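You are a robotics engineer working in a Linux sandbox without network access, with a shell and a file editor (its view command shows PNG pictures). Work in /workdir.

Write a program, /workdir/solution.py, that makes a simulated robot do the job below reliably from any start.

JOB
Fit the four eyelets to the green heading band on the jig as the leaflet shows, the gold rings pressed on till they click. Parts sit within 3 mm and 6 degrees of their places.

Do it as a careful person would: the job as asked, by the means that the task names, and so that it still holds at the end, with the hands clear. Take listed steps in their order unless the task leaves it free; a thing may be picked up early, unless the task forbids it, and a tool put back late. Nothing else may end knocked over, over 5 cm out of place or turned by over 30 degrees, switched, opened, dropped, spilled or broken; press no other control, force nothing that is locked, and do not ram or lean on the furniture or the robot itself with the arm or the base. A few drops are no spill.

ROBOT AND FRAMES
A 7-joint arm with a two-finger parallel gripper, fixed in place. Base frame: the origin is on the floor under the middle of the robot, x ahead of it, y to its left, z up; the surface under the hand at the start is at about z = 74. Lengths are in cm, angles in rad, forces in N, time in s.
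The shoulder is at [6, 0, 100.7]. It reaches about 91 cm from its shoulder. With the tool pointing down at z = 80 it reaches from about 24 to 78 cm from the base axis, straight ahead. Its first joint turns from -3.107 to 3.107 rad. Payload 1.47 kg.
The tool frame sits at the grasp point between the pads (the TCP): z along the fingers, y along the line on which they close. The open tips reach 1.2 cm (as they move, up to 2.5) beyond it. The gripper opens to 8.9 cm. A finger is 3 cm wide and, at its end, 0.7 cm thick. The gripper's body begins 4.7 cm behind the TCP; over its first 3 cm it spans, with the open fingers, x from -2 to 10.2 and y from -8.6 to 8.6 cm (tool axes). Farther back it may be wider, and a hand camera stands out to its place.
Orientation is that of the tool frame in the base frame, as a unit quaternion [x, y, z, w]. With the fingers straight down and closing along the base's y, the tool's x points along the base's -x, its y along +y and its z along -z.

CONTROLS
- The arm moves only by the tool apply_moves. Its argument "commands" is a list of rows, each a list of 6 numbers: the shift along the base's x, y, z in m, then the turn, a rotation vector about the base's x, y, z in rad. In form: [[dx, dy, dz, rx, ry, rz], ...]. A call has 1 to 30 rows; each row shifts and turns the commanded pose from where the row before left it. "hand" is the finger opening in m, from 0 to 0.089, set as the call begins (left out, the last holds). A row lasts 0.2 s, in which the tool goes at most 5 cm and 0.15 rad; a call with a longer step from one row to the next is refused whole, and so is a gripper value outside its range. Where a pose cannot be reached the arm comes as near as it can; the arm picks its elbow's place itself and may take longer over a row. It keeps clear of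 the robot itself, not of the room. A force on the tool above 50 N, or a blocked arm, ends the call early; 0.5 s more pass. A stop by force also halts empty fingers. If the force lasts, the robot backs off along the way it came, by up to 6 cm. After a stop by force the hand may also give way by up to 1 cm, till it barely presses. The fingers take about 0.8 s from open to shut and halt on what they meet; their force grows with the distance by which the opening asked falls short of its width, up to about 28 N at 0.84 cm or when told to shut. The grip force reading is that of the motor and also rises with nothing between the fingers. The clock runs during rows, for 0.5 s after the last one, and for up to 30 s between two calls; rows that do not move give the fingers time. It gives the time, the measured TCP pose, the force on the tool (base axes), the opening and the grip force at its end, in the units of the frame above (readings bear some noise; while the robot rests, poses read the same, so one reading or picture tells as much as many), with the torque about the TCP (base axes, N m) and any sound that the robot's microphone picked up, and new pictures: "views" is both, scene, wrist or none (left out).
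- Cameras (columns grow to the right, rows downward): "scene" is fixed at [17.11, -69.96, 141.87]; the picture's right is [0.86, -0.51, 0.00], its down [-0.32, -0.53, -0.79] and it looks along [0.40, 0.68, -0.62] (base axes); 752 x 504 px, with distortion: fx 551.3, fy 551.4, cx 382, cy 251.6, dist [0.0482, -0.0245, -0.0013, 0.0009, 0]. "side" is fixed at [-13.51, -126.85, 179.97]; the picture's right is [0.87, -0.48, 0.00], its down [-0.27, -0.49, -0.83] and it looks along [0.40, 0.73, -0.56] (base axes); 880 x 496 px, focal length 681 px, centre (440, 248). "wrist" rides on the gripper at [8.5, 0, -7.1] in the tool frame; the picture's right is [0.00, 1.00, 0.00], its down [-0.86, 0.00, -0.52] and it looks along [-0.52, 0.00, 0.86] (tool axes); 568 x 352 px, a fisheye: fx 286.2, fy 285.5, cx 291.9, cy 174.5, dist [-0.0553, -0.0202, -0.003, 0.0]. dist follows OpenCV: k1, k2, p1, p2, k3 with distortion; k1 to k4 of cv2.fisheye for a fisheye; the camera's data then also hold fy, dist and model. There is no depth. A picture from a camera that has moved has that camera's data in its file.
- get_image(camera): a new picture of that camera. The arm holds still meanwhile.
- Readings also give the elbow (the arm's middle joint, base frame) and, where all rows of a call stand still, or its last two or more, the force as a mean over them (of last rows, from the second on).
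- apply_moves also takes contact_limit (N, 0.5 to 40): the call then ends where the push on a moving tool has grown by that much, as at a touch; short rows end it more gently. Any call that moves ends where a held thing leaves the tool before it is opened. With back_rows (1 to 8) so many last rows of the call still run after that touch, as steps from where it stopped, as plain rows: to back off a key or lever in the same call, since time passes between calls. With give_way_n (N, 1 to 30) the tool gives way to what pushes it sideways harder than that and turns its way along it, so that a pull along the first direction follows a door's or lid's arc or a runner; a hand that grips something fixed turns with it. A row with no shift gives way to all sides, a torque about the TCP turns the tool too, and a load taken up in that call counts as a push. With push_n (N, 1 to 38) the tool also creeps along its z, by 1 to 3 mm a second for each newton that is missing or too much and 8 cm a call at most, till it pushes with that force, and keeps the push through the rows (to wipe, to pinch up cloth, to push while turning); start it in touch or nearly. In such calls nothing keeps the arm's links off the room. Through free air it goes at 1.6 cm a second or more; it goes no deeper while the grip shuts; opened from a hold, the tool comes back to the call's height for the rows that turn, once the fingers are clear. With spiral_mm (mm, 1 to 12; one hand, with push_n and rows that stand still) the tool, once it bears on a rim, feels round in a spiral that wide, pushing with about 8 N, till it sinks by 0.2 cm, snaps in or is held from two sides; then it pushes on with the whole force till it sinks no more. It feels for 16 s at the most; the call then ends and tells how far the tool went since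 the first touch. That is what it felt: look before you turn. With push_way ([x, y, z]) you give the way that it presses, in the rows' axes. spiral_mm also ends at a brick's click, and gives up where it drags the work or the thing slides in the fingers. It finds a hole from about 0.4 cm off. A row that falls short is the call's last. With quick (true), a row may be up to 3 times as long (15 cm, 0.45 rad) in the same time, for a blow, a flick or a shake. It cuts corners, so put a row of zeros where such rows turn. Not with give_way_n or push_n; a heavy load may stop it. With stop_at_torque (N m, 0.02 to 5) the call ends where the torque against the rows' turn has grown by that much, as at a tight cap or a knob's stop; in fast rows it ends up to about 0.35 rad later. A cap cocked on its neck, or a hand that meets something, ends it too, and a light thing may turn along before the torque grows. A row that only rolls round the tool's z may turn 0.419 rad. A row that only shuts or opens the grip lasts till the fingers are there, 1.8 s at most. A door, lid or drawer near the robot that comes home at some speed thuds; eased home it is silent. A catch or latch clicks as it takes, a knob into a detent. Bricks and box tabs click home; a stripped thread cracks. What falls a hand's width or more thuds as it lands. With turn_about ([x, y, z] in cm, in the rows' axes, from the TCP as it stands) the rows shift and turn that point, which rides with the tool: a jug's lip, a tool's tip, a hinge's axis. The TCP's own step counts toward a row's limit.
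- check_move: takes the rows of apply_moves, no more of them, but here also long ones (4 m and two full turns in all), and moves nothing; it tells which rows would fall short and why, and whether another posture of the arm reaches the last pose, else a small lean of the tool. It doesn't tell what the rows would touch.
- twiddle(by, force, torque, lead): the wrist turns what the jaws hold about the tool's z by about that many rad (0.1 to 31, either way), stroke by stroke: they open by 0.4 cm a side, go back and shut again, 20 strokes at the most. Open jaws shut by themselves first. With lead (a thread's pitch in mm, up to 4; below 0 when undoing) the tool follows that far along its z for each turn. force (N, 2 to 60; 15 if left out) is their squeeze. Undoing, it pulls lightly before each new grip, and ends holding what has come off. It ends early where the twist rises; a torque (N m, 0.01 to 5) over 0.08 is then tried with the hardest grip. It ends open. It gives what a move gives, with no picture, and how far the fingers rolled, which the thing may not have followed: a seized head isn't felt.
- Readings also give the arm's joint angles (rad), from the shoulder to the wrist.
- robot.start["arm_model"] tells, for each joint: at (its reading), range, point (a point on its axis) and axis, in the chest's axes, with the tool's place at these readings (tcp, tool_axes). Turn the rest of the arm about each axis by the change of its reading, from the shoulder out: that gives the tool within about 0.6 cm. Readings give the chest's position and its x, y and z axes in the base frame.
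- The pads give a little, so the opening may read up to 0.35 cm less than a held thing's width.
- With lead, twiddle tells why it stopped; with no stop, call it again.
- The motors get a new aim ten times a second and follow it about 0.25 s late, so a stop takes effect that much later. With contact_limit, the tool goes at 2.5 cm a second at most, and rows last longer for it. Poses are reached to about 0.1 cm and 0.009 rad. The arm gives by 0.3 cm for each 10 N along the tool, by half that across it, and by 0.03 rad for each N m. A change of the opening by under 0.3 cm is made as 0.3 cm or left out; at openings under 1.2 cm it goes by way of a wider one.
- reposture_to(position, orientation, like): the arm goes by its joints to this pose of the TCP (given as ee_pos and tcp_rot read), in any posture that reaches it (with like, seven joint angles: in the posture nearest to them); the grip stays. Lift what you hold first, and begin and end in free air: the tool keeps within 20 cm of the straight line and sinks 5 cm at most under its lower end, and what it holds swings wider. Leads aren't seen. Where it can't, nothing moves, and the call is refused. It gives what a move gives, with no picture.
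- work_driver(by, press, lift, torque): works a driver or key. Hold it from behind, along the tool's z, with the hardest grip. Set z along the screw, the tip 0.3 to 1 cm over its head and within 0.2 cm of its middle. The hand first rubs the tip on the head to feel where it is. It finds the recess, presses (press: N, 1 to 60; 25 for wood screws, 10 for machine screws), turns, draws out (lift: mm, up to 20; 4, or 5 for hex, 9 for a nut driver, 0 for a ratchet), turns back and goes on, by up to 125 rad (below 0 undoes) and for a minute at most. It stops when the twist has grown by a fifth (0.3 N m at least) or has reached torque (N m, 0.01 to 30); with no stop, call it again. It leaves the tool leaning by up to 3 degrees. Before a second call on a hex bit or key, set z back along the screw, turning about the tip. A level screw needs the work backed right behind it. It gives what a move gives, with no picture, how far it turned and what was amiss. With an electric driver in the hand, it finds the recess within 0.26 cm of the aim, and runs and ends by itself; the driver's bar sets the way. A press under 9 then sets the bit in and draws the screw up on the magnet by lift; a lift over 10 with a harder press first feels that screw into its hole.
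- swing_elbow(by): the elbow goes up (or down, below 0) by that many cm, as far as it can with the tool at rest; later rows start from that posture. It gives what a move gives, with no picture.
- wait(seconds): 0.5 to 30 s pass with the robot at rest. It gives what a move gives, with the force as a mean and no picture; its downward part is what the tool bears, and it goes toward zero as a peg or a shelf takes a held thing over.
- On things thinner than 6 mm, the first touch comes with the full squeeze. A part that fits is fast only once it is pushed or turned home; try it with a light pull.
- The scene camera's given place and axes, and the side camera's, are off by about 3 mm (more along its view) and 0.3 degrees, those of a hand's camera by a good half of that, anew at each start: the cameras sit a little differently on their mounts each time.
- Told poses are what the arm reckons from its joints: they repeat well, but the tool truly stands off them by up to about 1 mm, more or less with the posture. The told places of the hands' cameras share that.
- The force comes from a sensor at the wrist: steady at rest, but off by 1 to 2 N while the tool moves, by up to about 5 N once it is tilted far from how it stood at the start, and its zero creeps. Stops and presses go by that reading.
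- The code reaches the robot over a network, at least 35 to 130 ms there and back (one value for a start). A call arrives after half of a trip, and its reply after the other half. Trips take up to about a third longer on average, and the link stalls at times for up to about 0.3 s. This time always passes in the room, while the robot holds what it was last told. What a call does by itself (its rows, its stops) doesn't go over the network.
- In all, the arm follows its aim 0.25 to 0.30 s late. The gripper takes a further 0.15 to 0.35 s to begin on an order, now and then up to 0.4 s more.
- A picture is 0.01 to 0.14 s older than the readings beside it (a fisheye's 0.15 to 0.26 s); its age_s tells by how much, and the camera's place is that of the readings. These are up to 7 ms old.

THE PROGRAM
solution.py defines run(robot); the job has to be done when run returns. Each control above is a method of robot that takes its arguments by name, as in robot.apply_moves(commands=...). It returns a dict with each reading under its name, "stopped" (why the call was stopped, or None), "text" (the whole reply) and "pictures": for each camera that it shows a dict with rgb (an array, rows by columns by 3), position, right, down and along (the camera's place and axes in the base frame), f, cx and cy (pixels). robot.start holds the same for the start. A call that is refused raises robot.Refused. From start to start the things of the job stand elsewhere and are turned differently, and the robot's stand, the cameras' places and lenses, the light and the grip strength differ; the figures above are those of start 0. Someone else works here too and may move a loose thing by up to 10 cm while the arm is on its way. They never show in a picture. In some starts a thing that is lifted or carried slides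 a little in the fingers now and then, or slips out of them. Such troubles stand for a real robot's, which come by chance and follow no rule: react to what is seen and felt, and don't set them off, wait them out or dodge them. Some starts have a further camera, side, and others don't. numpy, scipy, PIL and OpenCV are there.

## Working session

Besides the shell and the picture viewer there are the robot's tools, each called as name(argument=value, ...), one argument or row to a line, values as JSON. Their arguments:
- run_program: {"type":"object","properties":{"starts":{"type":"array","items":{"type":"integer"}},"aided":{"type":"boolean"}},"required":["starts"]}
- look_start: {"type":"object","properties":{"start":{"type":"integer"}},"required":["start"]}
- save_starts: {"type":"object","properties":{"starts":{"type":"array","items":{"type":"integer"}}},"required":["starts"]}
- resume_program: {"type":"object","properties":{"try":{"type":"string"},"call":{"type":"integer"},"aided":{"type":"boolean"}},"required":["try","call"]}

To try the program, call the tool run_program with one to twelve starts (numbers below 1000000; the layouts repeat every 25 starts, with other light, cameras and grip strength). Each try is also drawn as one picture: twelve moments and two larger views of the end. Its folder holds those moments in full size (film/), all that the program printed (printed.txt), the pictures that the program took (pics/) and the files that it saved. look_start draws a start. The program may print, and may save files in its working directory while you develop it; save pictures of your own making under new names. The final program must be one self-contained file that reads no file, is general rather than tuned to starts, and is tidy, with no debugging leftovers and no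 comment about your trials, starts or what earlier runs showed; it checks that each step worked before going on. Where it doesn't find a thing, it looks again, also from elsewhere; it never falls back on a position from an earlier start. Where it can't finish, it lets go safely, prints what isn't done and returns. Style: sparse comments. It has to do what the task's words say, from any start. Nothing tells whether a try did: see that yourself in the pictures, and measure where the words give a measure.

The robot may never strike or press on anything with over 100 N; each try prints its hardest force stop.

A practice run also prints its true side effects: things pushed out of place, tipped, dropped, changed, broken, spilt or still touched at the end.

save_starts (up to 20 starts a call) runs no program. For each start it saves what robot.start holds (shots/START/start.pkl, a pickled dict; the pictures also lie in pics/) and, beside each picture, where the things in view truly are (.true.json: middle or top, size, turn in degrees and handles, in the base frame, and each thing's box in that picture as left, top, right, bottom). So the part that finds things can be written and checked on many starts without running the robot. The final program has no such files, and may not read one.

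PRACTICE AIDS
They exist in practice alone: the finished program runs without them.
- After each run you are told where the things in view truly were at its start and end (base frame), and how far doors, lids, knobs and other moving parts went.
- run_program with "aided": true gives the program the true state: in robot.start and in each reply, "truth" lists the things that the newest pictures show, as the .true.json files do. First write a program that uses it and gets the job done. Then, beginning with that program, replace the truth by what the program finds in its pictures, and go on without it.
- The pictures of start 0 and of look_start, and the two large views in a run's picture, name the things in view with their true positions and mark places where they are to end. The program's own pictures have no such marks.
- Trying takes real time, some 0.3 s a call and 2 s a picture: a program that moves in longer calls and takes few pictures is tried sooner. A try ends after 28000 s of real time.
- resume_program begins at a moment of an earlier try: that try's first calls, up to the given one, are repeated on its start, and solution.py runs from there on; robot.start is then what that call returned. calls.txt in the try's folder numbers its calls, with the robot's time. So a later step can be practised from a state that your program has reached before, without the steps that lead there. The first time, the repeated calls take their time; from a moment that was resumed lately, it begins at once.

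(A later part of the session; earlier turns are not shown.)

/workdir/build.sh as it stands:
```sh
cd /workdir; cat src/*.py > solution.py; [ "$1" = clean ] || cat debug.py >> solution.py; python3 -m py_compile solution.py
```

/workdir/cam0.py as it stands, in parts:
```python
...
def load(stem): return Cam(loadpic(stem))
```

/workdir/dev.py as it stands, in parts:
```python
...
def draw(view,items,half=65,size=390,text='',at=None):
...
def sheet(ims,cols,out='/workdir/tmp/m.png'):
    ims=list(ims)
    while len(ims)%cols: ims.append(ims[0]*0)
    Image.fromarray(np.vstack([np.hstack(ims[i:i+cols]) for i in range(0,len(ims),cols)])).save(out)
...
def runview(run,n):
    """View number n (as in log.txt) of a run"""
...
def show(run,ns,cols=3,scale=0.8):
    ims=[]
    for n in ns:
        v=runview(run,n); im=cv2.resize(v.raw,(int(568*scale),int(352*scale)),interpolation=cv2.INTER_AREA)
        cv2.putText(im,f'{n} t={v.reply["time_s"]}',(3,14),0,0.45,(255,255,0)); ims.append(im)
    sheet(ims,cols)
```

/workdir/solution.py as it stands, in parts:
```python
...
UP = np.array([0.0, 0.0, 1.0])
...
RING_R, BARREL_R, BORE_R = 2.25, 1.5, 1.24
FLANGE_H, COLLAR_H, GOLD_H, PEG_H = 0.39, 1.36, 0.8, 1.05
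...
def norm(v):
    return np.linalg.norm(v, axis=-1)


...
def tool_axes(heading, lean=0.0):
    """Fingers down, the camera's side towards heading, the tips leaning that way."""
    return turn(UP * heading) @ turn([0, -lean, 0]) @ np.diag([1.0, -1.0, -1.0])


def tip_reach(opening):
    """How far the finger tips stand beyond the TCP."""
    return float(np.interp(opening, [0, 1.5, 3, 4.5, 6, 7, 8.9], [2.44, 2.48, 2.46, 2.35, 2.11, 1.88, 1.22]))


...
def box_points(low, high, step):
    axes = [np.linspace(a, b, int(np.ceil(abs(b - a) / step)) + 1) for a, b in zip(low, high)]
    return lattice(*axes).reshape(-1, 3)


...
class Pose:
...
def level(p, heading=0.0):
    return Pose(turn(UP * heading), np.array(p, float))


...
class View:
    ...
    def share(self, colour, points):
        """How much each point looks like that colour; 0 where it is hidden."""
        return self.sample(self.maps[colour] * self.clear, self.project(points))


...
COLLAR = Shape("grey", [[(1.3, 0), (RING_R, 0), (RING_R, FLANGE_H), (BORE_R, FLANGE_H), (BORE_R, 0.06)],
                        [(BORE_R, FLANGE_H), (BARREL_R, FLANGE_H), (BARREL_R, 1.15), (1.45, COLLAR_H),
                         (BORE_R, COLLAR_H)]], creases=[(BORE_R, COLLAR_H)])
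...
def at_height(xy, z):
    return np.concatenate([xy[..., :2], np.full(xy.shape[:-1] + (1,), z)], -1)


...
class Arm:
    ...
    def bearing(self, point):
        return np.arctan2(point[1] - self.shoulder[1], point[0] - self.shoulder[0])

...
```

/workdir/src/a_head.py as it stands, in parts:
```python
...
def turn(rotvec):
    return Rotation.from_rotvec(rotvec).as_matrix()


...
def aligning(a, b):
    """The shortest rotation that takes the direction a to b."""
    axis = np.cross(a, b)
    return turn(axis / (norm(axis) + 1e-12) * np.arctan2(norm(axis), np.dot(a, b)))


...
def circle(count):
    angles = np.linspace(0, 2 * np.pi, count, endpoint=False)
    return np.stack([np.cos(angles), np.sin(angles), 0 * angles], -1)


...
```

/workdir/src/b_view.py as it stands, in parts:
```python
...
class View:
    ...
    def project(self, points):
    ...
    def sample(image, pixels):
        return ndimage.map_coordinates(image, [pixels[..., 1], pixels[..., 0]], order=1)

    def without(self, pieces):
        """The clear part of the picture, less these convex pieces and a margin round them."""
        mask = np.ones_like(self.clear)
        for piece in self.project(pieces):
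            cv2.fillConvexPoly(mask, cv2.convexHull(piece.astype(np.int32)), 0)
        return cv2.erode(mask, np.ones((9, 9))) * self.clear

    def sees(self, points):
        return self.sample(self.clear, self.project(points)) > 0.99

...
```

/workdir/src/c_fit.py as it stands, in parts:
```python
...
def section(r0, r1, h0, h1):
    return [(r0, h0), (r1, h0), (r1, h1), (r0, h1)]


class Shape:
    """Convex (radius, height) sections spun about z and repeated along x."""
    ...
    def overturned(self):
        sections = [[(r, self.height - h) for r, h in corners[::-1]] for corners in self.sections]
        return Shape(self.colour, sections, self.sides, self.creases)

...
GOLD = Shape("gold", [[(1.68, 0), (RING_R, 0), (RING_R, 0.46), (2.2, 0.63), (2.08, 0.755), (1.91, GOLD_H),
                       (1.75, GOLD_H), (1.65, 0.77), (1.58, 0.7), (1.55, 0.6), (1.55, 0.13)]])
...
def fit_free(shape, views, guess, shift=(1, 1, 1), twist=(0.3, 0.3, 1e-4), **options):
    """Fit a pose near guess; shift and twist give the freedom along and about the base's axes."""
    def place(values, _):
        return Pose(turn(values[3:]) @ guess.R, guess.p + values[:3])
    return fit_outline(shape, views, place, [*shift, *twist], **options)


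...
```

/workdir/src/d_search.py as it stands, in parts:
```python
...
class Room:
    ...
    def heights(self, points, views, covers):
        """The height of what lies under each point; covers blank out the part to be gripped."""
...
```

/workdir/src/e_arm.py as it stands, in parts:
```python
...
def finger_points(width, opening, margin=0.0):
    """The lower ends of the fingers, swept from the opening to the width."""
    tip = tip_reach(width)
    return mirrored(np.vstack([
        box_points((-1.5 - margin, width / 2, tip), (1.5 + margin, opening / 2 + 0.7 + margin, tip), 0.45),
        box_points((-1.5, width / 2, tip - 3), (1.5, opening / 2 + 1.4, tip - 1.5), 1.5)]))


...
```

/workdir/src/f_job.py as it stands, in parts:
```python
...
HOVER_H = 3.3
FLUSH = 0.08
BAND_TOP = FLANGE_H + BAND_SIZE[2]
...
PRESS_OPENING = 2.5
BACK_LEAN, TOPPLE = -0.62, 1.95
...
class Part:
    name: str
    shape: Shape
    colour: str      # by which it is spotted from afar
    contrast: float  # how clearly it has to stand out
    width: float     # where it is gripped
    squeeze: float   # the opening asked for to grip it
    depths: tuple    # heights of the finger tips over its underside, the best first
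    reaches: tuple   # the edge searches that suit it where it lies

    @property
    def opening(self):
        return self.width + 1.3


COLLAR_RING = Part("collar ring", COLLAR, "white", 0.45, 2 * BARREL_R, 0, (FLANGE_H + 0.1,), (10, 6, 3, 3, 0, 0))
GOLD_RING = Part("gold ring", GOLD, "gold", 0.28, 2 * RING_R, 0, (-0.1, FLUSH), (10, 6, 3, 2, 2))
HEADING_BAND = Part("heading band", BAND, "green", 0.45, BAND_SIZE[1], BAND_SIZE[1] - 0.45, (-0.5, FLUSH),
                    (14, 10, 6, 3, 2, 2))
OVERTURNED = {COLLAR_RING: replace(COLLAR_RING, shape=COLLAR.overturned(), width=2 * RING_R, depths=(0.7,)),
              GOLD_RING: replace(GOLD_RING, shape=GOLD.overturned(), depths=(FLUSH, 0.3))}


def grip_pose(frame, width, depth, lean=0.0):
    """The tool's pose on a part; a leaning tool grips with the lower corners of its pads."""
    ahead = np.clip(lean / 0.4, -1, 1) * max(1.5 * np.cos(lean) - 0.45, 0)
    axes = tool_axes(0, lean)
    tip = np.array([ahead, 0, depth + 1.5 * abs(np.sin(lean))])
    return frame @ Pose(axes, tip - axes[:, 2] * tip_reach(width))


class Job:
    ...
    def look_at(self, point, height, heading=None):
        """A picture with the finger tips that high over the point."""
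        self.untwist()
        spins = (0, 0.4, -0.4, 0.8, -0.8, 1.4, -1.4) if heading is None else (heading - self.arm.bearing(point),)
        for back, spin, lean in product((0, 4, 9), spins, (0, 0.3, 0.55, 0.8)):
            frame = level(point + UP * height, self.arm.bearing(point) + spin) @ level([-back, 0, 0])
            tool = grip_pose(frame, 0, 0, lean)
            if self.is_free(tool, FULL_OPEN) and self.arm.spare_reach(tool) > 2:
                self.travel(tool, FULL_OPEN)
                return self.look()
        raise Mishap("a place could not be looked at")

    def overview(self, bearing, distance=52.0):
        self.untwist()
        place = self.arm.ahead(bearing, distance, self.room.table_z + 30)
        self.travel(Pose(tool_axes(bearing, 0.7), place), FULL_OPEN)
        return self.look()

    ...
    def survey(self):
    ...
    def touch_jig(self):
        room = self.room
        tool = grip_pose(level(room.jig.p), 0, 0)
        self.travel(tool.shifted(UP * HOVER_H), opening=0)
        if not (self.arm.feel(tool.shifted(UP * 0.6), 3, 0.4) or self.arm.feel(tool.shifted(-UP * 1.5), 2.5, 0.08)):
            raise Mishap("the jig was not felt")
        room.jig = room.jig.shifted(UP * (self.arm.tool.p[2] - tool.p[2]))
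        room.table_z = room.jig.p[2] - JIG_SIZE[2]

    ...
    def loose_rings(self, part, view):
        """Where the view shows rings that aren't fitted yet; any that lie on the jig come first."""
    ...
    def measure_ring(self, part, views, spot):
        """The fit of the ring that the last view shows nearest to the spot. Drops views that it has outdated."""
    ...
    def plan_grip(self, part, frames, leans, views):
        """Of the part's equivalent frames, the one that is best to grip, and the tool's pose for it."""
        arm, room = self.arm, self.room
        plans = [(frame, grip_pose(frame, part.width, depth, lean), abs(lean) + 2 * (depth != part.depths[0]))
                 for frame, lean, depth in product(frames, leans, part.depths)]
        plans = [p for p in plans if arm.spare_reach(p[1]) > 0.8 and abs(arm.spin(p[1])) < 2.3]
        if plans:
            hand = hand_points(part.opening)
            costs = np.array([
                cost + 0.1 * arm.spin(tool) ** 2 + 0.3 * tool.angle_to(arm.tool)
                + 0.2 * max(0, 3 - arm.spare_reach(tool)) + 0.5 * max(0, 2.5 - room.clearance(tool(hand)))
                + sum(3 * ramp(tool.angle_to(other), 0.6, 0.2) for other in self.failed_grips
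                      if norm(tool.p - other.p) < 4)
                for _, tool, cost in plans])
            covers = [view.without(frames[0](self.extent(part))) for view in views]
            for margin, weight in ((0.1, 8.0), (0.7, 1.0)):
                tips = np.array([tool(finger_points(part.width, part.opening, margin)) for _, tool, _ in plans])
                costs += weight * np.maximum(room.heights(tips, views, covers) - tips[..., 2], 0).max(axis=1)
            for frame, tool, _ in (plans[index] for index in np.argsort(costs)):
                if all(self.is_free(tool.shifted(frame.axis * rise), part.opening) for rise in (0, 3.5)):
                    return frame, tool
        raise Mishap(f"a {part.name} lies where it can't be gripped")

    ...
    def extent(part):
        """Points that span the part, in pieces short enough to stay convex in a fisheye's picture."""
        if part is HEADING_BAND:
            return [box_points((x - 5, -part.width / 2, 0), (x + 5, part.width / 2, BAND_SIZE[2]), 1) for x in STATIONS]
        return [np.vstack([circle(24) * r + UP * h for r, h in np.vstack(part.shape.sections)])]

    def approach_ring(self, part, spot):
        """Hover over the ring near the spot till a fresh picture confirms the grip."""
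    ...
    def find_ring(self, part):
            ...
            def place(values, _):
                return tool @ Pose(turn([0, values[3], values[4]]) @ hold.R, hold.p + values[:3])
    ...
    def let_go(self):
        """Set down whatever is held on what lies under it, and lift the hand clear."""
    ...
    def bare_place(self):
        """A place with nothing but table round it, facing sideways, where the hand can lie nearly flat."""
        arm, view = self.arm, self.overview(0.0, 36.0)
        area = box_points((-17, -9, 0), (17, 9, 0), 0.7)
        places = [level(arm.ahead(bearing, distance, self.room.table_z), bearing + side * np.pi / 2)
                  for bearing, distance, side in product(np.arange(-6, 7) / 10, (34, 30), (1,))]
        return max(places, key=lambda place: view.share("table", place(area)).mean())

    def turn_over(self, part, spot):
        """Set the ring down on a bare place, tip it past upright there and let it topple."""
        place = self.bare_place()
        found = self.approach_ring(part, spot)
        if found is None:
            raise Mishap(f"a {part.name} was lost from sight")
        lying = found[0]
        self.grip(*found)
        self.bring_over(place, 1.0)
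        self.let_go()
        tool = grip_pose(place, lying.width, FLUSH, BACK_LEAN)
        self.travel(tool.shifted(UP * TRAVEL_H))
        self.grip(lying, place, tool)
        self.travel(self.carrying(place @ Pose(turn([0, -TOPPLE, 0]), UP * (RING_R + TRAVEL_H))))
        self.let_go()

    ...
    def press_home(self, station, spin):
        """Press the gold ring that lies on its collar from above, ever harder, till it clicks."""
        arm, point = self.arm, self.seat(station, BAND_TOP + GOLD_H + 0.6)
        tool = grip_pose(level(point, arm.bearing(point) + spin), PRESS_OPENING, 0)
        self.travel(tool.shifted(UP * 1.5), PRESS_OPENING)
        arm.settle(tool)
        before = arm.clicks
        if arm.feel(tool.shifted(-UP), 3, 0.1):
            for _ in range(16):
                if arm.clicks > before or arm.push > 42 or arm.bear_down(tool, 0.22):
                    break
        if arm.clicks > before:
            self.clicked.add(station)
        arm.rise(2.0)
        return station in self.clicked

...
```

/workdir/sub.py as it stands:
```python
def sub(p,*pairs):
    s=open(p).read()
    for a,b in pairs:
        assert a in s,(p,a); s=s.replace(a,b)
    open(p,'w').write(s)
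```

View /workdir/runs/014_start0/film.png

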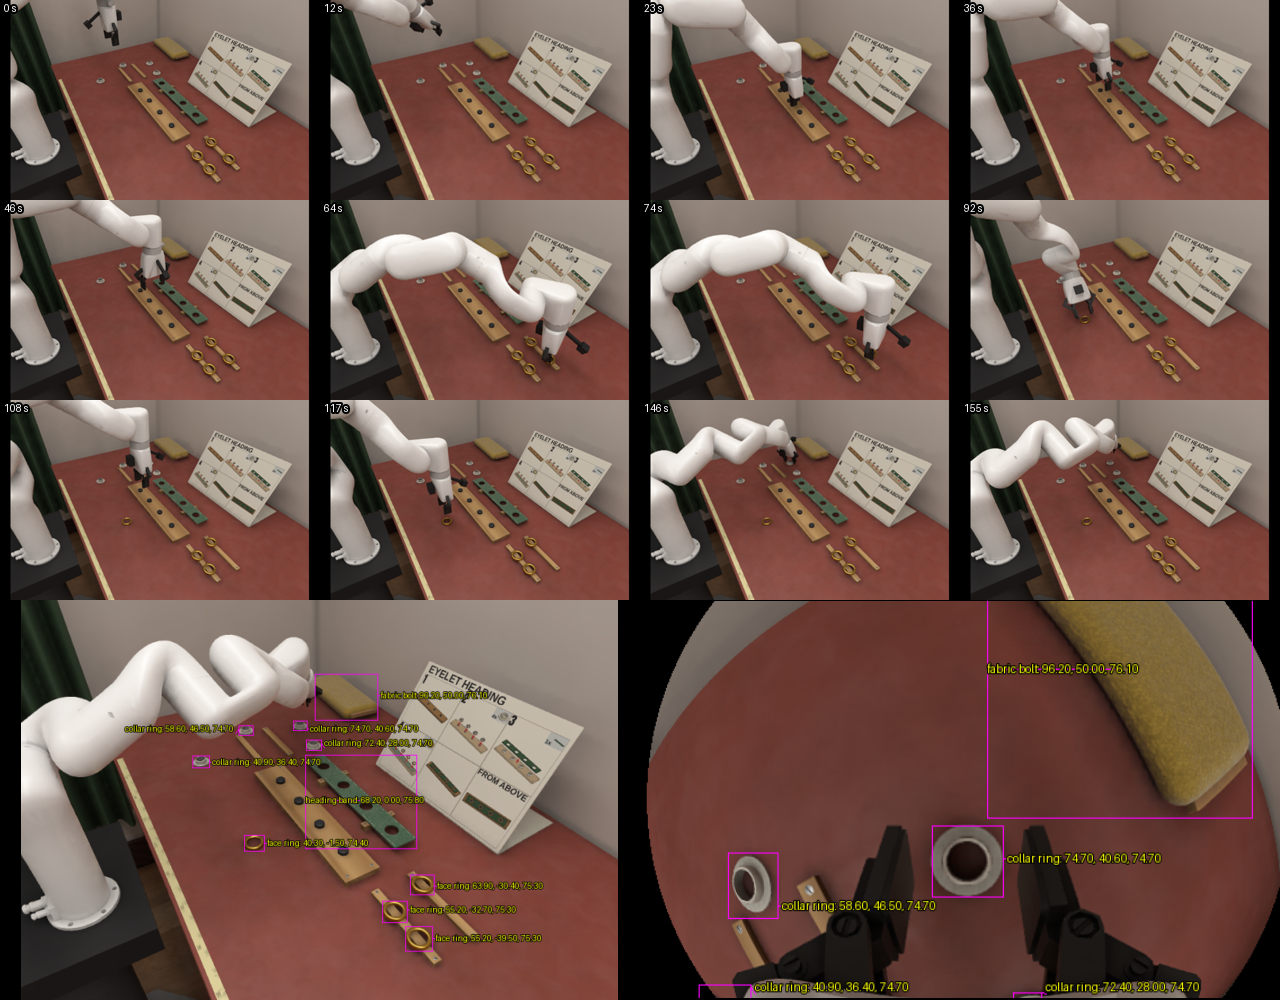

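```bash
cd /workdir && python3 - <<'E'
from sub import sub
sub('src/f_job.py',
("FLUSH = 0.08","FLUSH = 0.0"),
("    reaches: tuple   # the edge searches that suit it where it lies\n","    reaches: tuple   # the edge searches that suit it where it lies\n    inset: float     # how far from their lower corners leaning pads take it\n"),
("        return self.width + 1.3\n",'''        return self.width + 1.3

    def grip_pose(self, frame, depth, lean):
        ahead = np.clip(lean / 0.3, -1, 1) * max(1.5 * np.cos(lean) - self.inset, 0)
        return tips_at(frame @ level([ahead, 0, depth]), self.width, lean)
'''),
('''COLLAR_RING = Part("collar ring", COLLAR, "white", 0.45, 2 * BARREL_R, 0, (FLANGE_H + 0.1,), (10, 6, 3, 3, 0, 0))''','''COLLAR_RING = Part("collar ring", COLLAR, "white", 0.45, 2 * BARREL_R, 0, (FLANGE_H + 0.1,), (10, 6, 3, 3, 0, 0), 0.45)'''),
("(-0.1, FLUSH), (10, 6, 3, 2, 2))","(-0.1, FLUSH), (10, 6, 3, 2, 2), 0.3)"),
("(14, 10, 6, 3, 2, 2))","(14, 10, 6, 3, 2, 2), 0.3)"),
("depths=(FLUSH, 0.3))","depths=(0.2,), inset=0.45)"),
('''def grip_pose(frame, width, depth, lean=0.0):
    """The tool's pose on a part; a leaning tool grips with the lower corners of its pads."""
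    ahead = np.clip(lean / 0.4, -1, 1) * max(1.5 * np.cos(lean) - 0.45, 0)
    axes = tool_axes(0, lean)
    tip = np.array([ahead, 0, depth + 1.5 * abs(np.sin(lean))])
    return frame @ Pose(axes, tip - axes[:, 2] * tip_reach(width))
''','''def tips_at(frame, opening, lean=0.0):
    """The tool's pose with the lowest corners of its finger tips level with the frame."""
    axes = tool_axes(0, lean)
    return frame @ Pose(axes, UP * 1.5 * abs(np.sin(lean)) - axes[:, 2] * tip_reach(opening))
'''),
("grip_pose(frame, 0, 0, lean)","tips_at(frame, 0, lean)"),
("grip_pose(level(room.jig.p), 0, 0)","tips_at(level(room.jig.p), 0)"),
("grip_pose(frame, part.width, depth, lean)","part.grip_pose(frame, depth, lean)"),
("grip_pose(place, lying.width, FLUSH, BACK_LEAN)","lying.grip_pose(place, FLUSH, BACK_LEAN)"),
("grip_pose(level(point, arm.bearing(point) + spin), PRESS_OPENING, 0)","tips_at(level(point, arm.bearing(point) + spin), PRESS_OPENING)"))
E
cat > tmp/e2.py <<'E'

def _flip(job,part):
    global FLUSH
    lying,frame,tool=job.find_ring(part)
    if part is COLLAR_RING: FLUSH=0.45
    try: job.turn_over(part,frame.p)
    except Mishap as m: print(m); job.let_go()
    FLUSH=0
def _exp(robot):
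    job=Job(robot); job.survey()
    for part in (GOLD_RING,COLLAR_RING):
        _flip(job,part)
        p=at_height(job.arm.tool([0,0,1]),74.5)
        f=job.approach_ring(part,p); print(f and (f[0] is part,f[1].p))
        job.let_go()
_run=_exp
E
sh build.sh; cat tmp/e2.py >> solution.py
```

```text
(no output)
```

run_program(
  starts=[0],
  aided=true,
)

```text
start 0: the program ran to its end; ended at 199 s after 111 calls; force stops 0; side effects: none; picture: runs/015_start0/film.png
truly, at the start (base frame, cm): collar ring middle [72.4, 28.0, 74.7], turned -176.0 degrees; collar ring middle [40.9, 36.4, 74.7], turned 6.0 degrees; collar ring middle [58.6, 46.5, 74.7], turned 36.0 degrees; collar ring middle [74.4, 40.4, 74.7], turned 58.0 degrees; heading band middle [68.2, 0.0, 75.8], turned -90.0 degrees; face ring middle [55.2, -32.7, 75.3], turned -80.0 degrees; face ring middle [55.2, -39.5, 75.3], turned -90.0 degrees; face ring middle [63.9, -30.4, 75.3], turned -94.0 degrees; face ring middle [64.2, -39.8, 75.3], turned -90.0 degrees
truly, at the end (base frame, cm): collar ring middle [72.4, 28.0, 74.7], turned -176.0 degrees; collar ring middle [40.9, 36.4, 74.7], turned 6.0 degrees; collar ring middle [58.6, 46.5, 74.7], turned 36.0 degrees; collar ring middle [40.4, 0.1, 75.1], turned 117.0 degrees; heading band middle [68.2, 0.0, 75.8], turned -90.0 degrees; face ring middle [55.2, -32.7, 75.3], turned -80.0 degrees; face ring middle [55.2, -39.5, 75.3], turned -90.0 degrees; face ring middle [63.9, -30.4, 75.3], turned -94.0 degrees; face ring middle [39.3, -3.9, 74.4], turned -94.0 degrees
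(True, array([38.97, -3.55, 73.76]))
the grip on a collar ring failed
(True, array([40.32, -0.04, 74.41]))
113s turn_over; 119s untwist; 190s untwist cpu 16
```

```bash
cd /workdir && grep -v "fit_level\|loose_rings\|plan_grip" runs/015_start0/log.txt | cut -c1-200 | awk '$1>94 && $1<132 || $1>160' | sed 's/stopped in row \([0-9]*\)[^|]*/stop\1 /'; python3 - <<'E'
from dev import *
show('015*',[25,26,27,36,37,38])
E
```

```text
  95.4 feel  P[40.    0.45 76.78] ax[-0.   -0.58 -0.81] h1.57 3.00 0.20  -> None | [39.98, 0.44, 76.72] F[-0.5, -0.1, 0.4] w5.77 g0.0 
  98.0 set_opening  0  -> None | [39.96, 0.48, 76.82] F[-0.7, -0.1, 0.9] w4.48 g27.8 
  98.0 check_hold  {'resting': True} -> [V25wr, 0.28] P[1.39 0.02 2.57] ax[-0.63  0.   -0.77] h0.00 w4.48 last F(P[39.98  0.13 73.92] ax[ 0.   -0.07  1.  ] h1.57 GOLD v[ 0.14  0.02  0.    0.07 -0.  ] 
  99.7 grip  -> None J[-0.072, 0.134, 0.384, 2.545, -0.855, 0.899, -0.565]
 109.1 feel  P[39.99 -2.89 72.94] ax[ 0.    0.95 -0.3 ] h1.58 {'step': 0.25} -> stop16 | [39.99, -2.83, 76.76] F[0.4, -0.3, 0.1] w4.45 g27.6 
 110.6 set_opening  5.80  -> None | [39.98, -2.83, 76.76] F[0.5, -0.2, -0.6] w5.77 g0.1 
 112.6 let_go   -> None 
 112.6 turn_over  gold ring [ 64.13 -39.81  74.86]  -> None 
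 119.3 untwist   -> None | [49.92, -3.78, 91.97] F[0.0, -0.3, 0.0] w5.77 g0.1 
 121.1 measure_ring  gold ring [V26wr] [40.01 -1.87 74.5 ]  -> F(P[39.08 -3.53 73.92] ax[-0.  0.  1.] h0.00 GOLD v[-0.09 -0.01 -0.16 -0.   -0.    0.  ] q0.91 a0.65) 
 123.5 measure_ring  gold ring [V26wr, V27wr] [39.08 -3.53 73.92]  -> F(P[38.97 -3.55 73.76] ax[-0.  0.  1.] h0.00 GOLD v[-0.27 -0.04 -0.45 -0.   -0.    0.  ] q0.72 a0.45) 
 123.5 approach_ring  -> [gold ring, P[38.97 -3.55 73.76] ax[-0.  0.  1.] h0.07, P[38.97 -3.55 76.01] ax[ 0. -0. -1.] h0.07] 
 126.5 let_go   -> None 
 130.5 measure_ring  collar ring [V30wr] [73.4 39.6 75.2]  -> F(P[74.3  40.38 74.07] ax[-0.  0.  1.] h-0.00 COLLAR v[ 0.01 -0.    0.01 -0.   -0.   -0.  ] q0.80 a0.79) 
 160.5 check_hold   -> [V36wr, 0.07] P[-1.45 -0.03  3.13] ax[ 0.48 -0.01 -0.88] h0.00 w3.05 last F(P[39.97  0.   77.35] ax[-0. -0.  1.] h1.57 COLLAR v[ 0.04 -0.04 -0.    0.01 -0.  ] q0.57 a0.74)
 163.9 feel  P[40.05 -0.26 76.94] ax[-0.01  0.48 -0.87] h1.57 {'step': 0.25} -> stop4 | [40.04, -0.21, 78.05] F[0.3, -0.7, -0.3] w3.05 g27.9 
 165.3 set_opening  4.30  -> None | [40.12, -0.23, 78.07] F[0.2, -0.3, -0.1] w4.31 g0.1 
 167.1 let_go   -> None 
 177.1 feel  P[40.    0.67 77.32] ax[-0.   -0.58 -0.81] h1.57 3.00 0.20  -> None | [40.04, 0.68, 77.3] F[-0.5, 0.1, 0.7] w4.31 g0.1 
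 178.5 set_opening  0  -> None | [40.03, 0.71, 77.35] F[-0.3, -0.2, 0.6] w3.89 g28.1 
 179.9 set_opening  4.39  -> None | [40.03, 0.71, 77.35] F[-0.3, 0.1, 0.4] w4.37 g0.0 
 179.9 grip RAISED Mishap('the grip on a collar ring failed')
 179.9 turn_over RAISED Mishap('the grip on a collar ring failed')
 181.9 let_go   -> None 
 190.0 untwist   -> None | [50.09, 0.88, 92.06] F[-0.1, -0.1, 0.1] w4.37 g0.1 
 191.8 measure_ring  collar ring [V37wr] [40.    0.15 74.5 ]  -> F(P[40.25 -0.04 74.29] ax[0.06 0.2  0.98] h-0.02 COLLAR v[-0.77  0.14 -1.66  0.16 -0.2   0.  ] q0.81 a0.90) 
 195.9 measure_ring  collar ring [V37wr, V38wr] [40.25 -0.04 74.29]  -> F(P[40.32 -0.04 74.41] ax[0.06 0.19 0.98] h-0.01 COLLAR v[ 0.04  0.12  0.13  0.01 -0.01  0.  ] q0.72 a0.83) 
 195.9 approach_ring  -> [collar ring, P[40.32 -0.04 74.41] ax[0.06 0.19 0.98] h1.40, P[40.53  0.76 77.51] ax[-0.02  0.   -1.  ] h1.39] 
 198.8 let_go   -> None 
```

View /workdir/tmp/m.png

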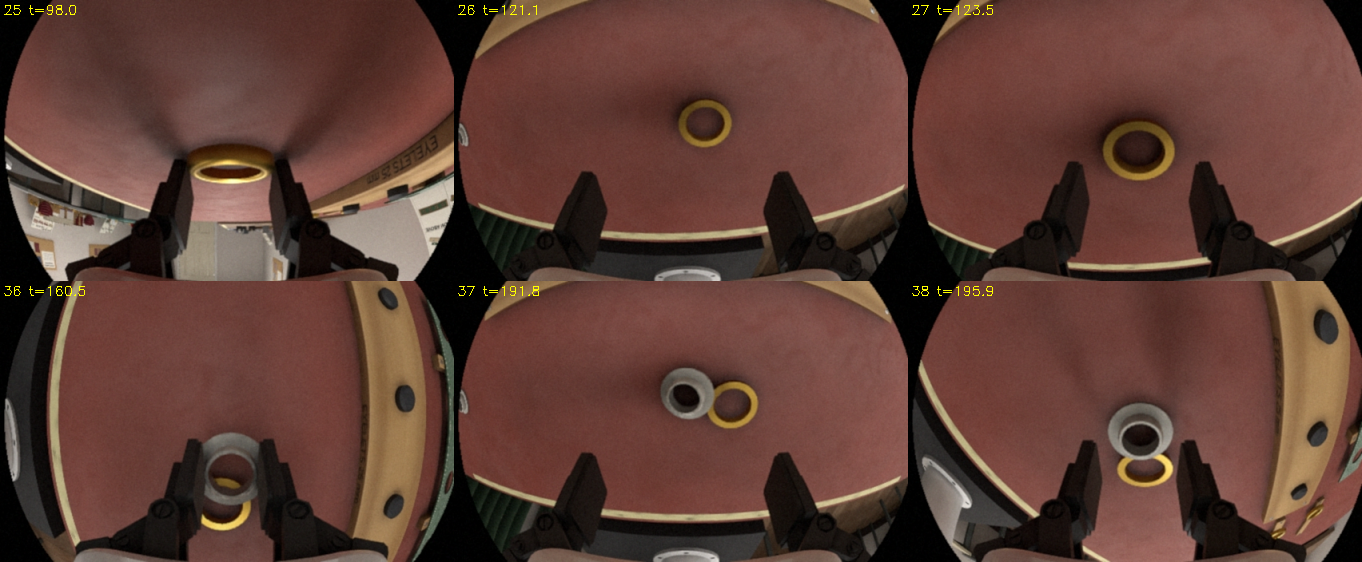

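```bash
cd /workdir && python3 - <<'E'
from sub import sub
s=open('src/f_job.py').read()
a=s.index("        arm, view = self.arm, self.overview(0.0, 36.0)"); b=s.index("    def turn_over")
s=s[:a]+'''        arm, z = self.arm, self.room.table_z
        view = self.look_at(arm.ahead(0, 38, z), 25.0)
        areas = box_points((-7, -5, 0), (4, 5, 0), 0.5), box_points((-17, -9, 0), (17, 9, 0), 0.7)
        places = [level(arm.ahead(bearing, 34, z), bearing + np.pi / 2) for bearing in np.arange(-7, 8) / 10]
        return max(places, key=lambda place: sum(view.share("table", place(area)).mean() for area in areas))

'''+s[b:]
open('src/f_job.py','w').write(s)
E
cat > tmp/e2.py <<'E'

def _flip(job,part,avoid=()):
    global FLUSH
    v=job.overview(-0.6 if part is GOLD_RING else 0.6)
    spot=[s for s in job.loose_rings(part,v) if all(norm(s-a)>8 for a in avoid)][0]
    if part is COLLAR_RING: FLUSH=0.45
    try: job.turn_over(part,spot)
    except Mishap as m: print(m); job.let_go()
    FLUSH=0
    return at_height(job.arm.tool([0,0,-1]),74.5)
def _exp(robot):
    job=Job(robot); job.survey(); A=[]
    for part in (GOLD_RING,COLLAR_RING):
        p=_flip(job,part,A); A.append(p)
        f=job.approach_ring(part,p); print(f and (f[0] is part,f[1].p),_N[0])
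        job.let_go()
_run=_exp
E
sh build.sh; cat tmp/e2.py >> solution.py
```

```text
(no output)
```

run_program(
  starts=[36,12,34],
  aided=true,
)

```text
start 36: the program ran to its end; ended at 212 s after 113 calls; force stops 0; side effects: none; picture: runs/016_start36/film.png
truly, at the start (base frame, cm): collar ring middle [72.7, 41.5, 74.7], turned 170.0 degrees; collar ring middle [57.6, 45.1, 75.2], turned -31.0 degrees; collar ring middle [35.0, 11.8, 74.7], turned 5.0 degrees; collar ring middle [71.0, 26.7, 74.7], turned -175.0 degrees; heading band middle [68.2, 0.0, 75.8], turned -90.0 degrees; face ring middle [55.5, -31.6, 75.3], turned -91.0 degrees; face ring middle [55.0, -39.6, 75.3], turned -98.0 degrees; face ring middle [64.3, -32.8, 75.3], turned -84.0 degrees; face ring middle [64.2, -40.7, 75.3], turned -98.0 degrees
truly, at the end (base frame, cm): 
(False, array([ 38.13, -13.49,  73.83])) 24
(False, array([40.06,  0.65, 73.93])) 33
55s untwist; 117s turn_over; 124s untwist; 140s untwist; 197s turn_over; 205s untwist cpu 11

start 12: the program ran to its end; ended at 163 s after 94 calls; force stops 0; side effects: none; picture: runs/016_start12/film.png
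truly, at the start (base frame, cm): collar ring middle [55.4, 24.8, 74.7], turned -102.0 degrees; collar ring middle [48.0, 39.6, 74.7], turned 159.0 degrees; collar ring middle [47.0, 24.1, 74.7], turned -167.0 degrees; collar ring middle [67.4, 48.1, 74.7], turned -169.0 degrees; heading band middle [73.2, 0.0, 75.8], turned -90.0 degrees; face ring middle [60.5, -32.2, 75.3], turned -87.0 degrees; face ring middle [60.2, -39.5, 75.3], turned -90.0 degrees; face ring middle [69.7, -30.9, 75.3], turned -92.0 degrees; face ring middle [69.9, -39.4, 75.3], turned -92.0 degrees
truly, at the end (base frame, cm): collar ring middle [55.4, 24.8, 74.7], turned -102.0 degrees; collar ring middle [46.7, 8.0, 74.7], turned 140.0 degrees; collar ring middle [47.0, 24.1, 74.7], turned -167.0 degrees; collar ring middle [67.4, 48.1, 74.7], turned -169.0 degrees; heading band middle [73.2, 0.0, 75.8], turned -90.0 degrees; face ring middle [60.5, -32.2, 75.3], turned -87.0 degrees; face ring middle [60.2, -39.5, 75.3], turned -90.0 degrees; face ring middle [69.7, -30.9, 75.3], turned -92.0 degrees; face ring middle [47.0, -12.7, 74.4], turned 15.0 degrees
stopped in row 19: the held thing left the tool; the commanded pose is now the measured one
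(True, array([ 46.92, -12.71,  73.98])) 21
(True, array([46.57,  8.01, 73.94])) 30
7s untwist; 49s untwist; 149s turn_over; thud0; 156s untwist cpu 11

start 34: the program ran to its end; ended at 156 s after 88 calls; force stops 0; side effects: none; picture: runs/016_start34/film.png
truly, at the start (base frame, cm): collar ring middle [75.2, 34.4, 74.7], turned 36.0 degrees; collar ring middle [77.2, 25.8, 74.7], turned 97.0 degrees; collar ring middle [47.9, 2.4, 74.7], turned 162.0 degrees; collar ring middle [56.3, 25.4, 75.2], turned 15.0 degrees; heading band middle [68.2, 0.0, 75.8], turned -90.0 degrees; face ring middle [55.1, -33.0, 75.3], turned -93.0 degrees; face ring middle [55.2, -39.5, 75.3], turned -90.0 degrees; face ring middle [64.5, -33.2, 75.3], turned -94.0 degrees; face ring middle [64.2, -39.8, 75.3], turned -90.0 degrees
truly, at the end (base frame, cm): collar ring middle [75.2, 34.4, 74.7], turned 36.0 degrees; collar ring middle [77.2, 25.8, 74.7], turned 97.0 degrees; collar ring middle [47.9, 2.4, 74.7], turned 162.0 degrees; collar ring middle [56.3, 25.4, 75.2], turned 15.0 degrees; heading band middle [68.2, 0.0, 75.8], turned -90.0 degrees; face ring middle [55.1, -33.0, 75.3], turned -93.0 degrees; face ring middle [55.2, -39.5, 75.3], turned -90.0 degrees; face ring middle [64.5, -33.2, 75.3], turned -94.0 degrees; face ring middle [35.5, -15.9, 74.4], turned -111.0 degrees; eyelet leaflet middle [90.6, 0.8, 87.3], turned -90.0 degrees
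(False, array([ 35.38, -15.89,  73.84])) 23
the fingers met something beside a collar ring
(True, array([56.15, 25.55, 74.56])) 29
51s untwist; 109s turn_over; 116s untwist; 148s untwist cpu 11
```

```bash
cd /workdir; cat > lg.sh <<'E'
# lg.sh run t0 t1 [width]
grep -v "fit_level\|loose_rings\|plan_grip\|bear_down" /workdir/runs/$1/log.txt | awk -v a=$2 -v b=$3 '$1>=a && $1<=b' | sed 's/stopped in row \([0-9]*\): the force on the tool changed[^|]*/touch\1 /; s/  */ /g; s/\[ /[/g; s/ \]/]/g' | cut -c1-${4:-200}
E
sh lg.sh 016_start12 66 78; echo; sh lg.sh 016_start12 128 160; echo; sh lg.sh 016_start34 128 146
```

```text
 72.0 feel P[70.13 -39.64 77.36] ax[0.22 -0.2 -0.96] h-0.73 3.00 0.20 -> None | [70.17, -39.66, 77.37] F[0.1, -0.1, 0.3] w5.76 g0.0 
 73.6 set_opening 0 -> None | [70.15, -39.71, 77.4] F[-0.7, 0.0, 2.1] w4.44 g27.6 
 73.6 check_hold {'resting': True} -> [V19wr, 0.06] P[-1.21 0.02 2.37] ax[0.31 0.01 -0.95] h-0.00 w4.44 last F(P[69.78 -39.42 74.78] ax[0.01 -0.01 1.] h-0.73 GOLD v[0.03 0.02 -0. -0.01 0.] q0.56 a0.45
 75.3 grip -> None J[-0.271, 1.084, -0.476, 1.075, 0.48, 0.785, -0.019]

 133.2 feel P[39.19 7.4 77.27] ax[0.12 -0.57 -0.81] h1.77 3.00 0.20 -> None | [39.23, 7.44, 77.24] F[0.3, 0.1, 0.0] w4.32 g0.1 
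 134.7 set_opening 0 -> None | [39.23, 7.44, 77.28] F[0.7, -0.3, 1.8] w3.0 g28.2 
 134.7 check_hold {'resting': True} -> [V28wr, 0.10] P[1.33 -0. 3.11] ax[-0.6 0. -0.8] h0.01 w3.0 last F(P[39.38 6.73 73.97] ax[0.01 -0.03 1.] h1.77 COLLAR v[-0.04 -0. 0. 0.03 -0.] q0.43 a0.58)
 136.4 grip -> None J[-0.253, 0.161, 0.778, 2.536, -0.899, 0.958, -0.534]
 145.3 feel P[39.99 3.49 72.95] ax[-0.19 0.95 -0.27] h1.78 {'step': 0.25} -> touch15 | [39.92, 3.6, 77.13] F[-0.6, 0.9, 3.2] w3.0 g27.8 
 146.8 set_opening 4.30 -> None | [40.01, 3.53, 77.11] F[0.1, 0.2, 0.1] w4.32 g0.0 
 148.6 let_go -> None 
 148.6 turn_over collar ring [47.8 39.6 75.15] -> None 
 154.4 STOP/HEARD None | [49.72, 4.42, 91.91] F[0.5, 0.0, 0.2] w4.32 g0.0 thud
 155.5 untwist -> None | [49.74, 4.38, 91.89] F[0.5, -0.1, 0.0] w4.32 g0.1 
 157.3 measure_ring collar ring [V29wr] [40.21 2.53 74.5] -> F(P[46.56 8.04 73.85] ax[0. -0. 1.] h0.00 COLLAR v[0.01 -0. 0.01 0. 0. 0.] q0.70 a0.86) 
 159.8 measure_ring collar ring [V29wr, V30wr] [46.56 8.04 73.85] -> F(P[46.57 8.01 73.94] ax[-0. 0. 1.] h0.00 COLLAR v[-0. 0. -0. -0. -0. 0.] q0.78 a0.83) 
 159.8 approach_ring -> [collar ring, P[46.57 8.01 73.94] ax[-0. 0. 1.] h0.02, P[46.57 8.01 76.89] ax[0. -0. -1.] h0.02] 

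 130.3 bare_place -> P[39.83 3.42 74.] ax[0. 0. 1.] h1.67 
 133.2 measure_ring collar ring [V26wr] [56.2 25.6 75.2] -> F(P[56.06 25.46 74.34] ax[0.12 -0.24 0.96] h0.06 COLLAR v[-0.46 -0.47 -1.61 0.11 -0.31 -0.] q0.69 a0.89) 
 136.5 measure_ring collar ring [V26wr, V27wr] [56.06 25.46 74.34] -> F(P[56.11 25.47 74.43] ax[0.12 -0.24 0.96] h-0.05 COLLAR v[-0.07 -0.03 0.08 0.11 0.55 0.] q0.72 a0.84) 
 136.5 approach_ring -> [collar ring, P[56.11 25.47 74.43] ax[0.12 -0.24 0.96] h0.98, P[56.38 24.55 77.48] ax[-0.22 0.07 -0.97] h1.02] 
 141.7 feel P[56.38 24.55 77.48] ax[-0.22 0.07 -0.97] h1.02 3.00 0.20 -> touch7 | [56.56, 24.36, 78.38] F[0.0, -0.1, 0.7] w4.28 g0.0 
 141.7 grip RAISED Mishap('the fingers met something beside a collar ring')
 141.7 turn_over RAISED Mishap('the fingers met something beside a collar ring')
 143.5 let_go -> None 
```

```bash
cd /workdir && cat >> dev.py <<'E'
import re
def fakejob(run,n):
    d=glob.glob(f'/workdir/runs/{run}')[0]; s=int(d.split('start')[1])
    class R: start=pickle.load(open(f'/workdir/shots/{s%25}/start.pkl','rb'))
    job=Job(R); v=runview(run,n)
    job.arm.reply=dict(R.start,**v.reply); job.arm.aim=job.arm.tool
    l=[l for l in open(d+'/log.txt') if ' survey ' in l and 'jig' in l][-1]
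    g=re.findall(r'P\[([^]]*)\] ax\[[^]]*\] h(\S+)',l)
    job.room.jig,job.room.leaflet=[level(np.array(a.split(),float),float(h)) for a,h in g]
    job.room.table_z=job.room.jig.p[2]-1.5
    return job
E
cat > tmp/t2.py <<'E'
import sys; sys.path.insert(0,'/workdir')
from dev import *
run='016_start34'
V=[runview(run,n) for n in (26,27)]
job=fakejob(run,27)
fit=job.measure_ring(COLLAR_RING,V,np.array([56,25.5,75]))
frames=[Pose(aligning(UP, fit.pose.axis) @ turn(UP * (job.arm.bearing(fit.pose.p) + spin)), fit.pose.p) for spin in np.radians(np.arange(-130, 131, 10))]
frame,tool=job.plan_grip(COLLAR_RING,frames,np.arange(-3,12)/10,V); print(tool.p,tool.axis,tool.heading)
covers=[v.without(frames[0](job.extent(COLLAR_RING))) for v in V]
tips=tool(finger_points(3,4.3,0.1)); H=job.room.heights(tips,V,covers); i=(H-tips[:,2]).argmax(); print(tips[i],H[i],tips.min(0),tips.max(0))
ims=[]
for v in V+[runview(run,28)]:
    im=draw(v,[(COLLAR,fit.pose)],half=110,size=480); c=v.project(fit.pose.p+0.6*fit.pose.axis)
    for p in v.project(tips[tips[:,2]<76.2]): cv2.circle(im,tuple(((p-c)*480/220+240).round().astype(int).tolist()),1,(0,255,0),-1)
    ims.append(im)
sheet(ims,3)
E
python3 tmp/t2.py
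```

```text
[56.38  24.548 77.482] [-0.225  0.072 -0.972] 1.023715457130839
[59.09  24.564 74.324] 75.5 [52.458 21.394 74.324] [60.207 27.734 78.906]
```

View /workdir/tmp/m.png

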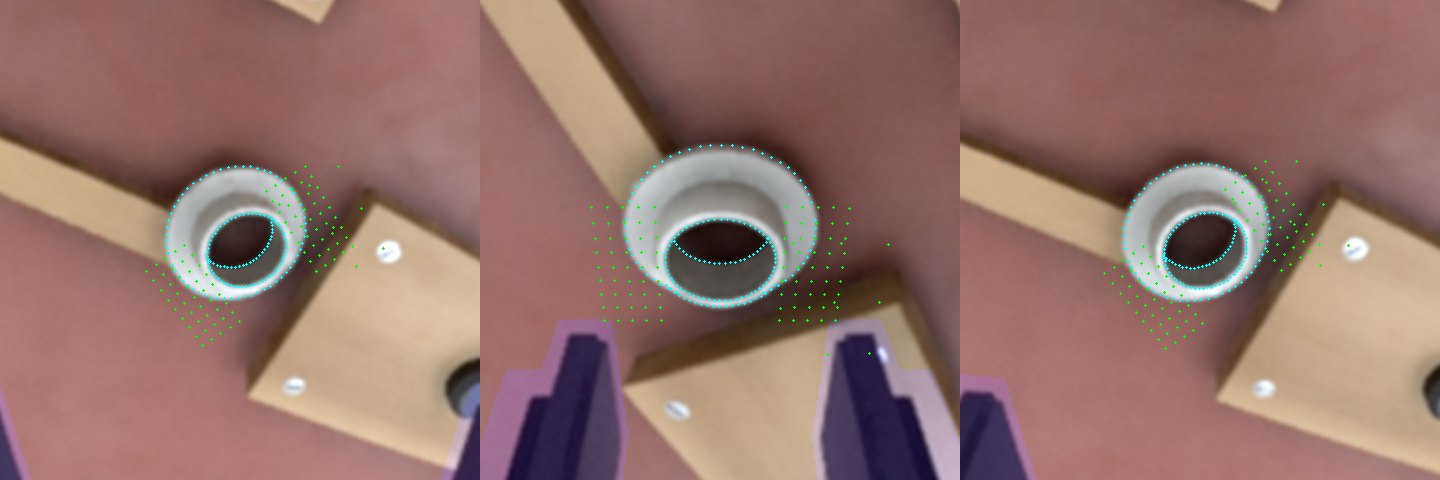

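```bash
cd /workdir && cat > tmp/t3.py <<'E'
import sys; sys.path.insert(0,'/workdir')
from dev import *
FACE=Shape("gold",[section(1.68,2.25,0.7,0.8)])
def even(v,pose):
    ring=circle(36)
    b=np.array([v.sample(v.rgb[...,1],v.project(pose(ring*r+UP*0.8))) for r in (1.85,1.96,2.07)])
    ok=v.sees(pose(ring*2+UP*0.8)); b=b[:,ok]
    lo,hi=np.percentile(b,[20,80]); return lo/hi
ims=[]
def ev(run,ns,p,showit=False):
    V=[runview(run,n) for n in ns]; out=f'{run} {ns}'
    for sh,re_ in ((GOLD,GOLD_RING.reaches),(GOLD.overturned(),GOLD_RING.reaches),(FACE,(10,6,3,3,0,0))):
        f=fit_free(sh,V,level(p),reaches=re_)
        out+=f' | {f.pose.p.round(2)} t{f.pose.tilt:.2f} q{f.quality:.2f} a{f.accuracy:.2f}'
    print(out,[round(even(v,f.pose),2) for v in V])
    if showit: ims.append(draw(V[-1],[(FACE,f.pose)],size=300))
ev('015_start0',(26,27),[39.2,-3.8,74],1); ev('016_start36',(23,24),[38.13,-13.49,74],1); ev('016_start34',(22,23),[35.4,-15.9,74],1); ev('016_start12',(20,21),[46.9,-12.7,74],1)
for s in (1,2,3,4,5,6,9,10,11,12):
    for l in open(f'runs/012_start{s}/log.txt'):
        m=re.search(r'measure_ring  gold ring \[V(\d+)wr, V(\d+)wr\].*-> P\[([^]]*)\]',l)
        if m: ev(f'012_start{s}',(int(m[1]),int(m[2])),np.array(m[3].split(),float),s==11); break
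sheet(ims,5)
E
python3 tmp/t3.py
```

```text
015_start0 (26, 27) | [39.04 -3.56 73.69] t0.10 q0.67 a0.42 | [39.32 -3.51 74.15] t0.07 q0.71 a0.51 | [39.12 -3.59 73.17] t0.15 q0.34 a0.22 [np.float64(0.54), np.float64(0.35)]
016_start36 (23, 24) | [ 38.16 -13.51  73.96] t0.05 q0.84 a0.63 | [ 38.25 -13.54  74.03] t0.05 q0.92 a0.65 | [ 38.21 -13.44  73.36] t0.17 q0.35 a0.33 [np.float64(0.73), np.float64(0.36)]
016_start34 (22, 23) | [ 35.34 -15.89  73.88] t0.04 q0.78 a0.59 | [ 35.46 -15.94  73.97] t0.03 q0.86 a0.64 | [ 35.45 -15.76  73.42] t0.16 q0.36 a0.24 [np.float64(0.7), np.float64(0.53)]
016_start12 (20, 21) | [ 46.93 -12.72  73.99] t0.03 q0.85 a0.65 | [ 46.93 -12.72  73.85] t0.06 q0.82 a0.51 | [ 46.86 -12.63  73.43] t0.12 q0.49 a0.34 [np.float64(0.53), np.float64(0.47)]
012_start1 (53, 54) | [ 55.2  -41.52  74.94] t0.02 q0.84 a0.69 | [ 55.13 -41.46  74.6 ] t0.12 q0.76 a0.57 | [ 55.13 -41.45  74.55] t0.15 q0.56 a0.34 [np.float64(0.53), np.float64(0.52)]
012_start2 (55, 56) | [ 55.15 -32.84  74.94] t0.02 q0.88 a0.76 | [ 55.07 -32.8   74.58] t0.12 q0.76 a0.55 | [ 55.2  -32.84  74.31] t0.02 q0.63 a0.32 [np.float64(0.49), np.float64(0.4)]
012_start3 (63, 64) | [ 54.88 -41.92  74.9 ] t0.00 q0.88 a0.68 | [ 54.84 -41.9   74.66] t0.05 q0.74 a0.44 | [ 54.83 -41.83  74.26] t0.07 q0.46 a0.36 [np.float64(0.51), np.float64(0.54)]
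012_start4 (56, 57) | [ 55.15 -31.47  74.9 ] t0.02 q0.87 a0.70 | [ 55.12 -31.45  74.63] t0.09 q0.73 a0.50 | [ 55.16 -31.45  74.19] t0.01 q0.62 a0.34 [np.float64(0.45), np.float64(0.46)]
012_start5 (53, 54) | [ 54.57 -30.3   74.94] t0.01 q0.94 a0.70 | [ 54.56 -30.29  74.77] t0.01 q0.79 a0.46 | [ 54.49 -30.26  74.24] t0.11 q0.47 a0.30 [np.float64(0.46), np.float64(0.5)]
012_start6 (59, 60) | [ 55.28 -32.27  74.94] t0.01 q0.85 a0.71 | [ 55.24 -32.23  74.65] t0.09 q0.72 a0.54 | [ 55.25 -32.13  74.46] t0.15 q0.52 a0.30 [np.float64(0.57), np.float64(0.56)]
012_start9 (55, 56) | [ 55.1  -32.97  74.89] t0.02 q0.86 a0.71 | [ 55.03 -32.93  74.57] t0.12 q0.75 a0.54 | [ 55.13 -32.95  74.17] t0.02 q0.66 a0.33 [np.float64(0.42), np.float64(0.39)]
012_start10 (62, 63) | [ 55.42 -33.1   74.86] t0.02 q0.84 a0.64 | [ 55.38 -33.06  74.54] t0.10 q0.73 a0.56 | [ 55.4  -33.    74.41] t0.15 q0.51 a0.30 [np.float64(0.54), np.float64(0.52)]
012_start11 (60, 61) | [ 55.45 -31.64  74.79] t0.02 q0.87 a0.70 | [ 55.44 -31.61  74.55] t0.10 q0.75 a0.52 | [ 55.46 -31.57  74.22] t0.08 q0.45 a0.33 [np.float64(0.5), np.float64(0.49)]
012_start12 (53, 54) | [ 60.51 -32.2   74.91] t0.00 q0.81 a0.65 | [ 60.46 -32.17  74.59] t0.09 q0.72 a0.52 | [ 60.53 -32.14  74.39] t0.07 q0.45 a0.29 [np.float64(0.52), np.float64(0.5)]
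```

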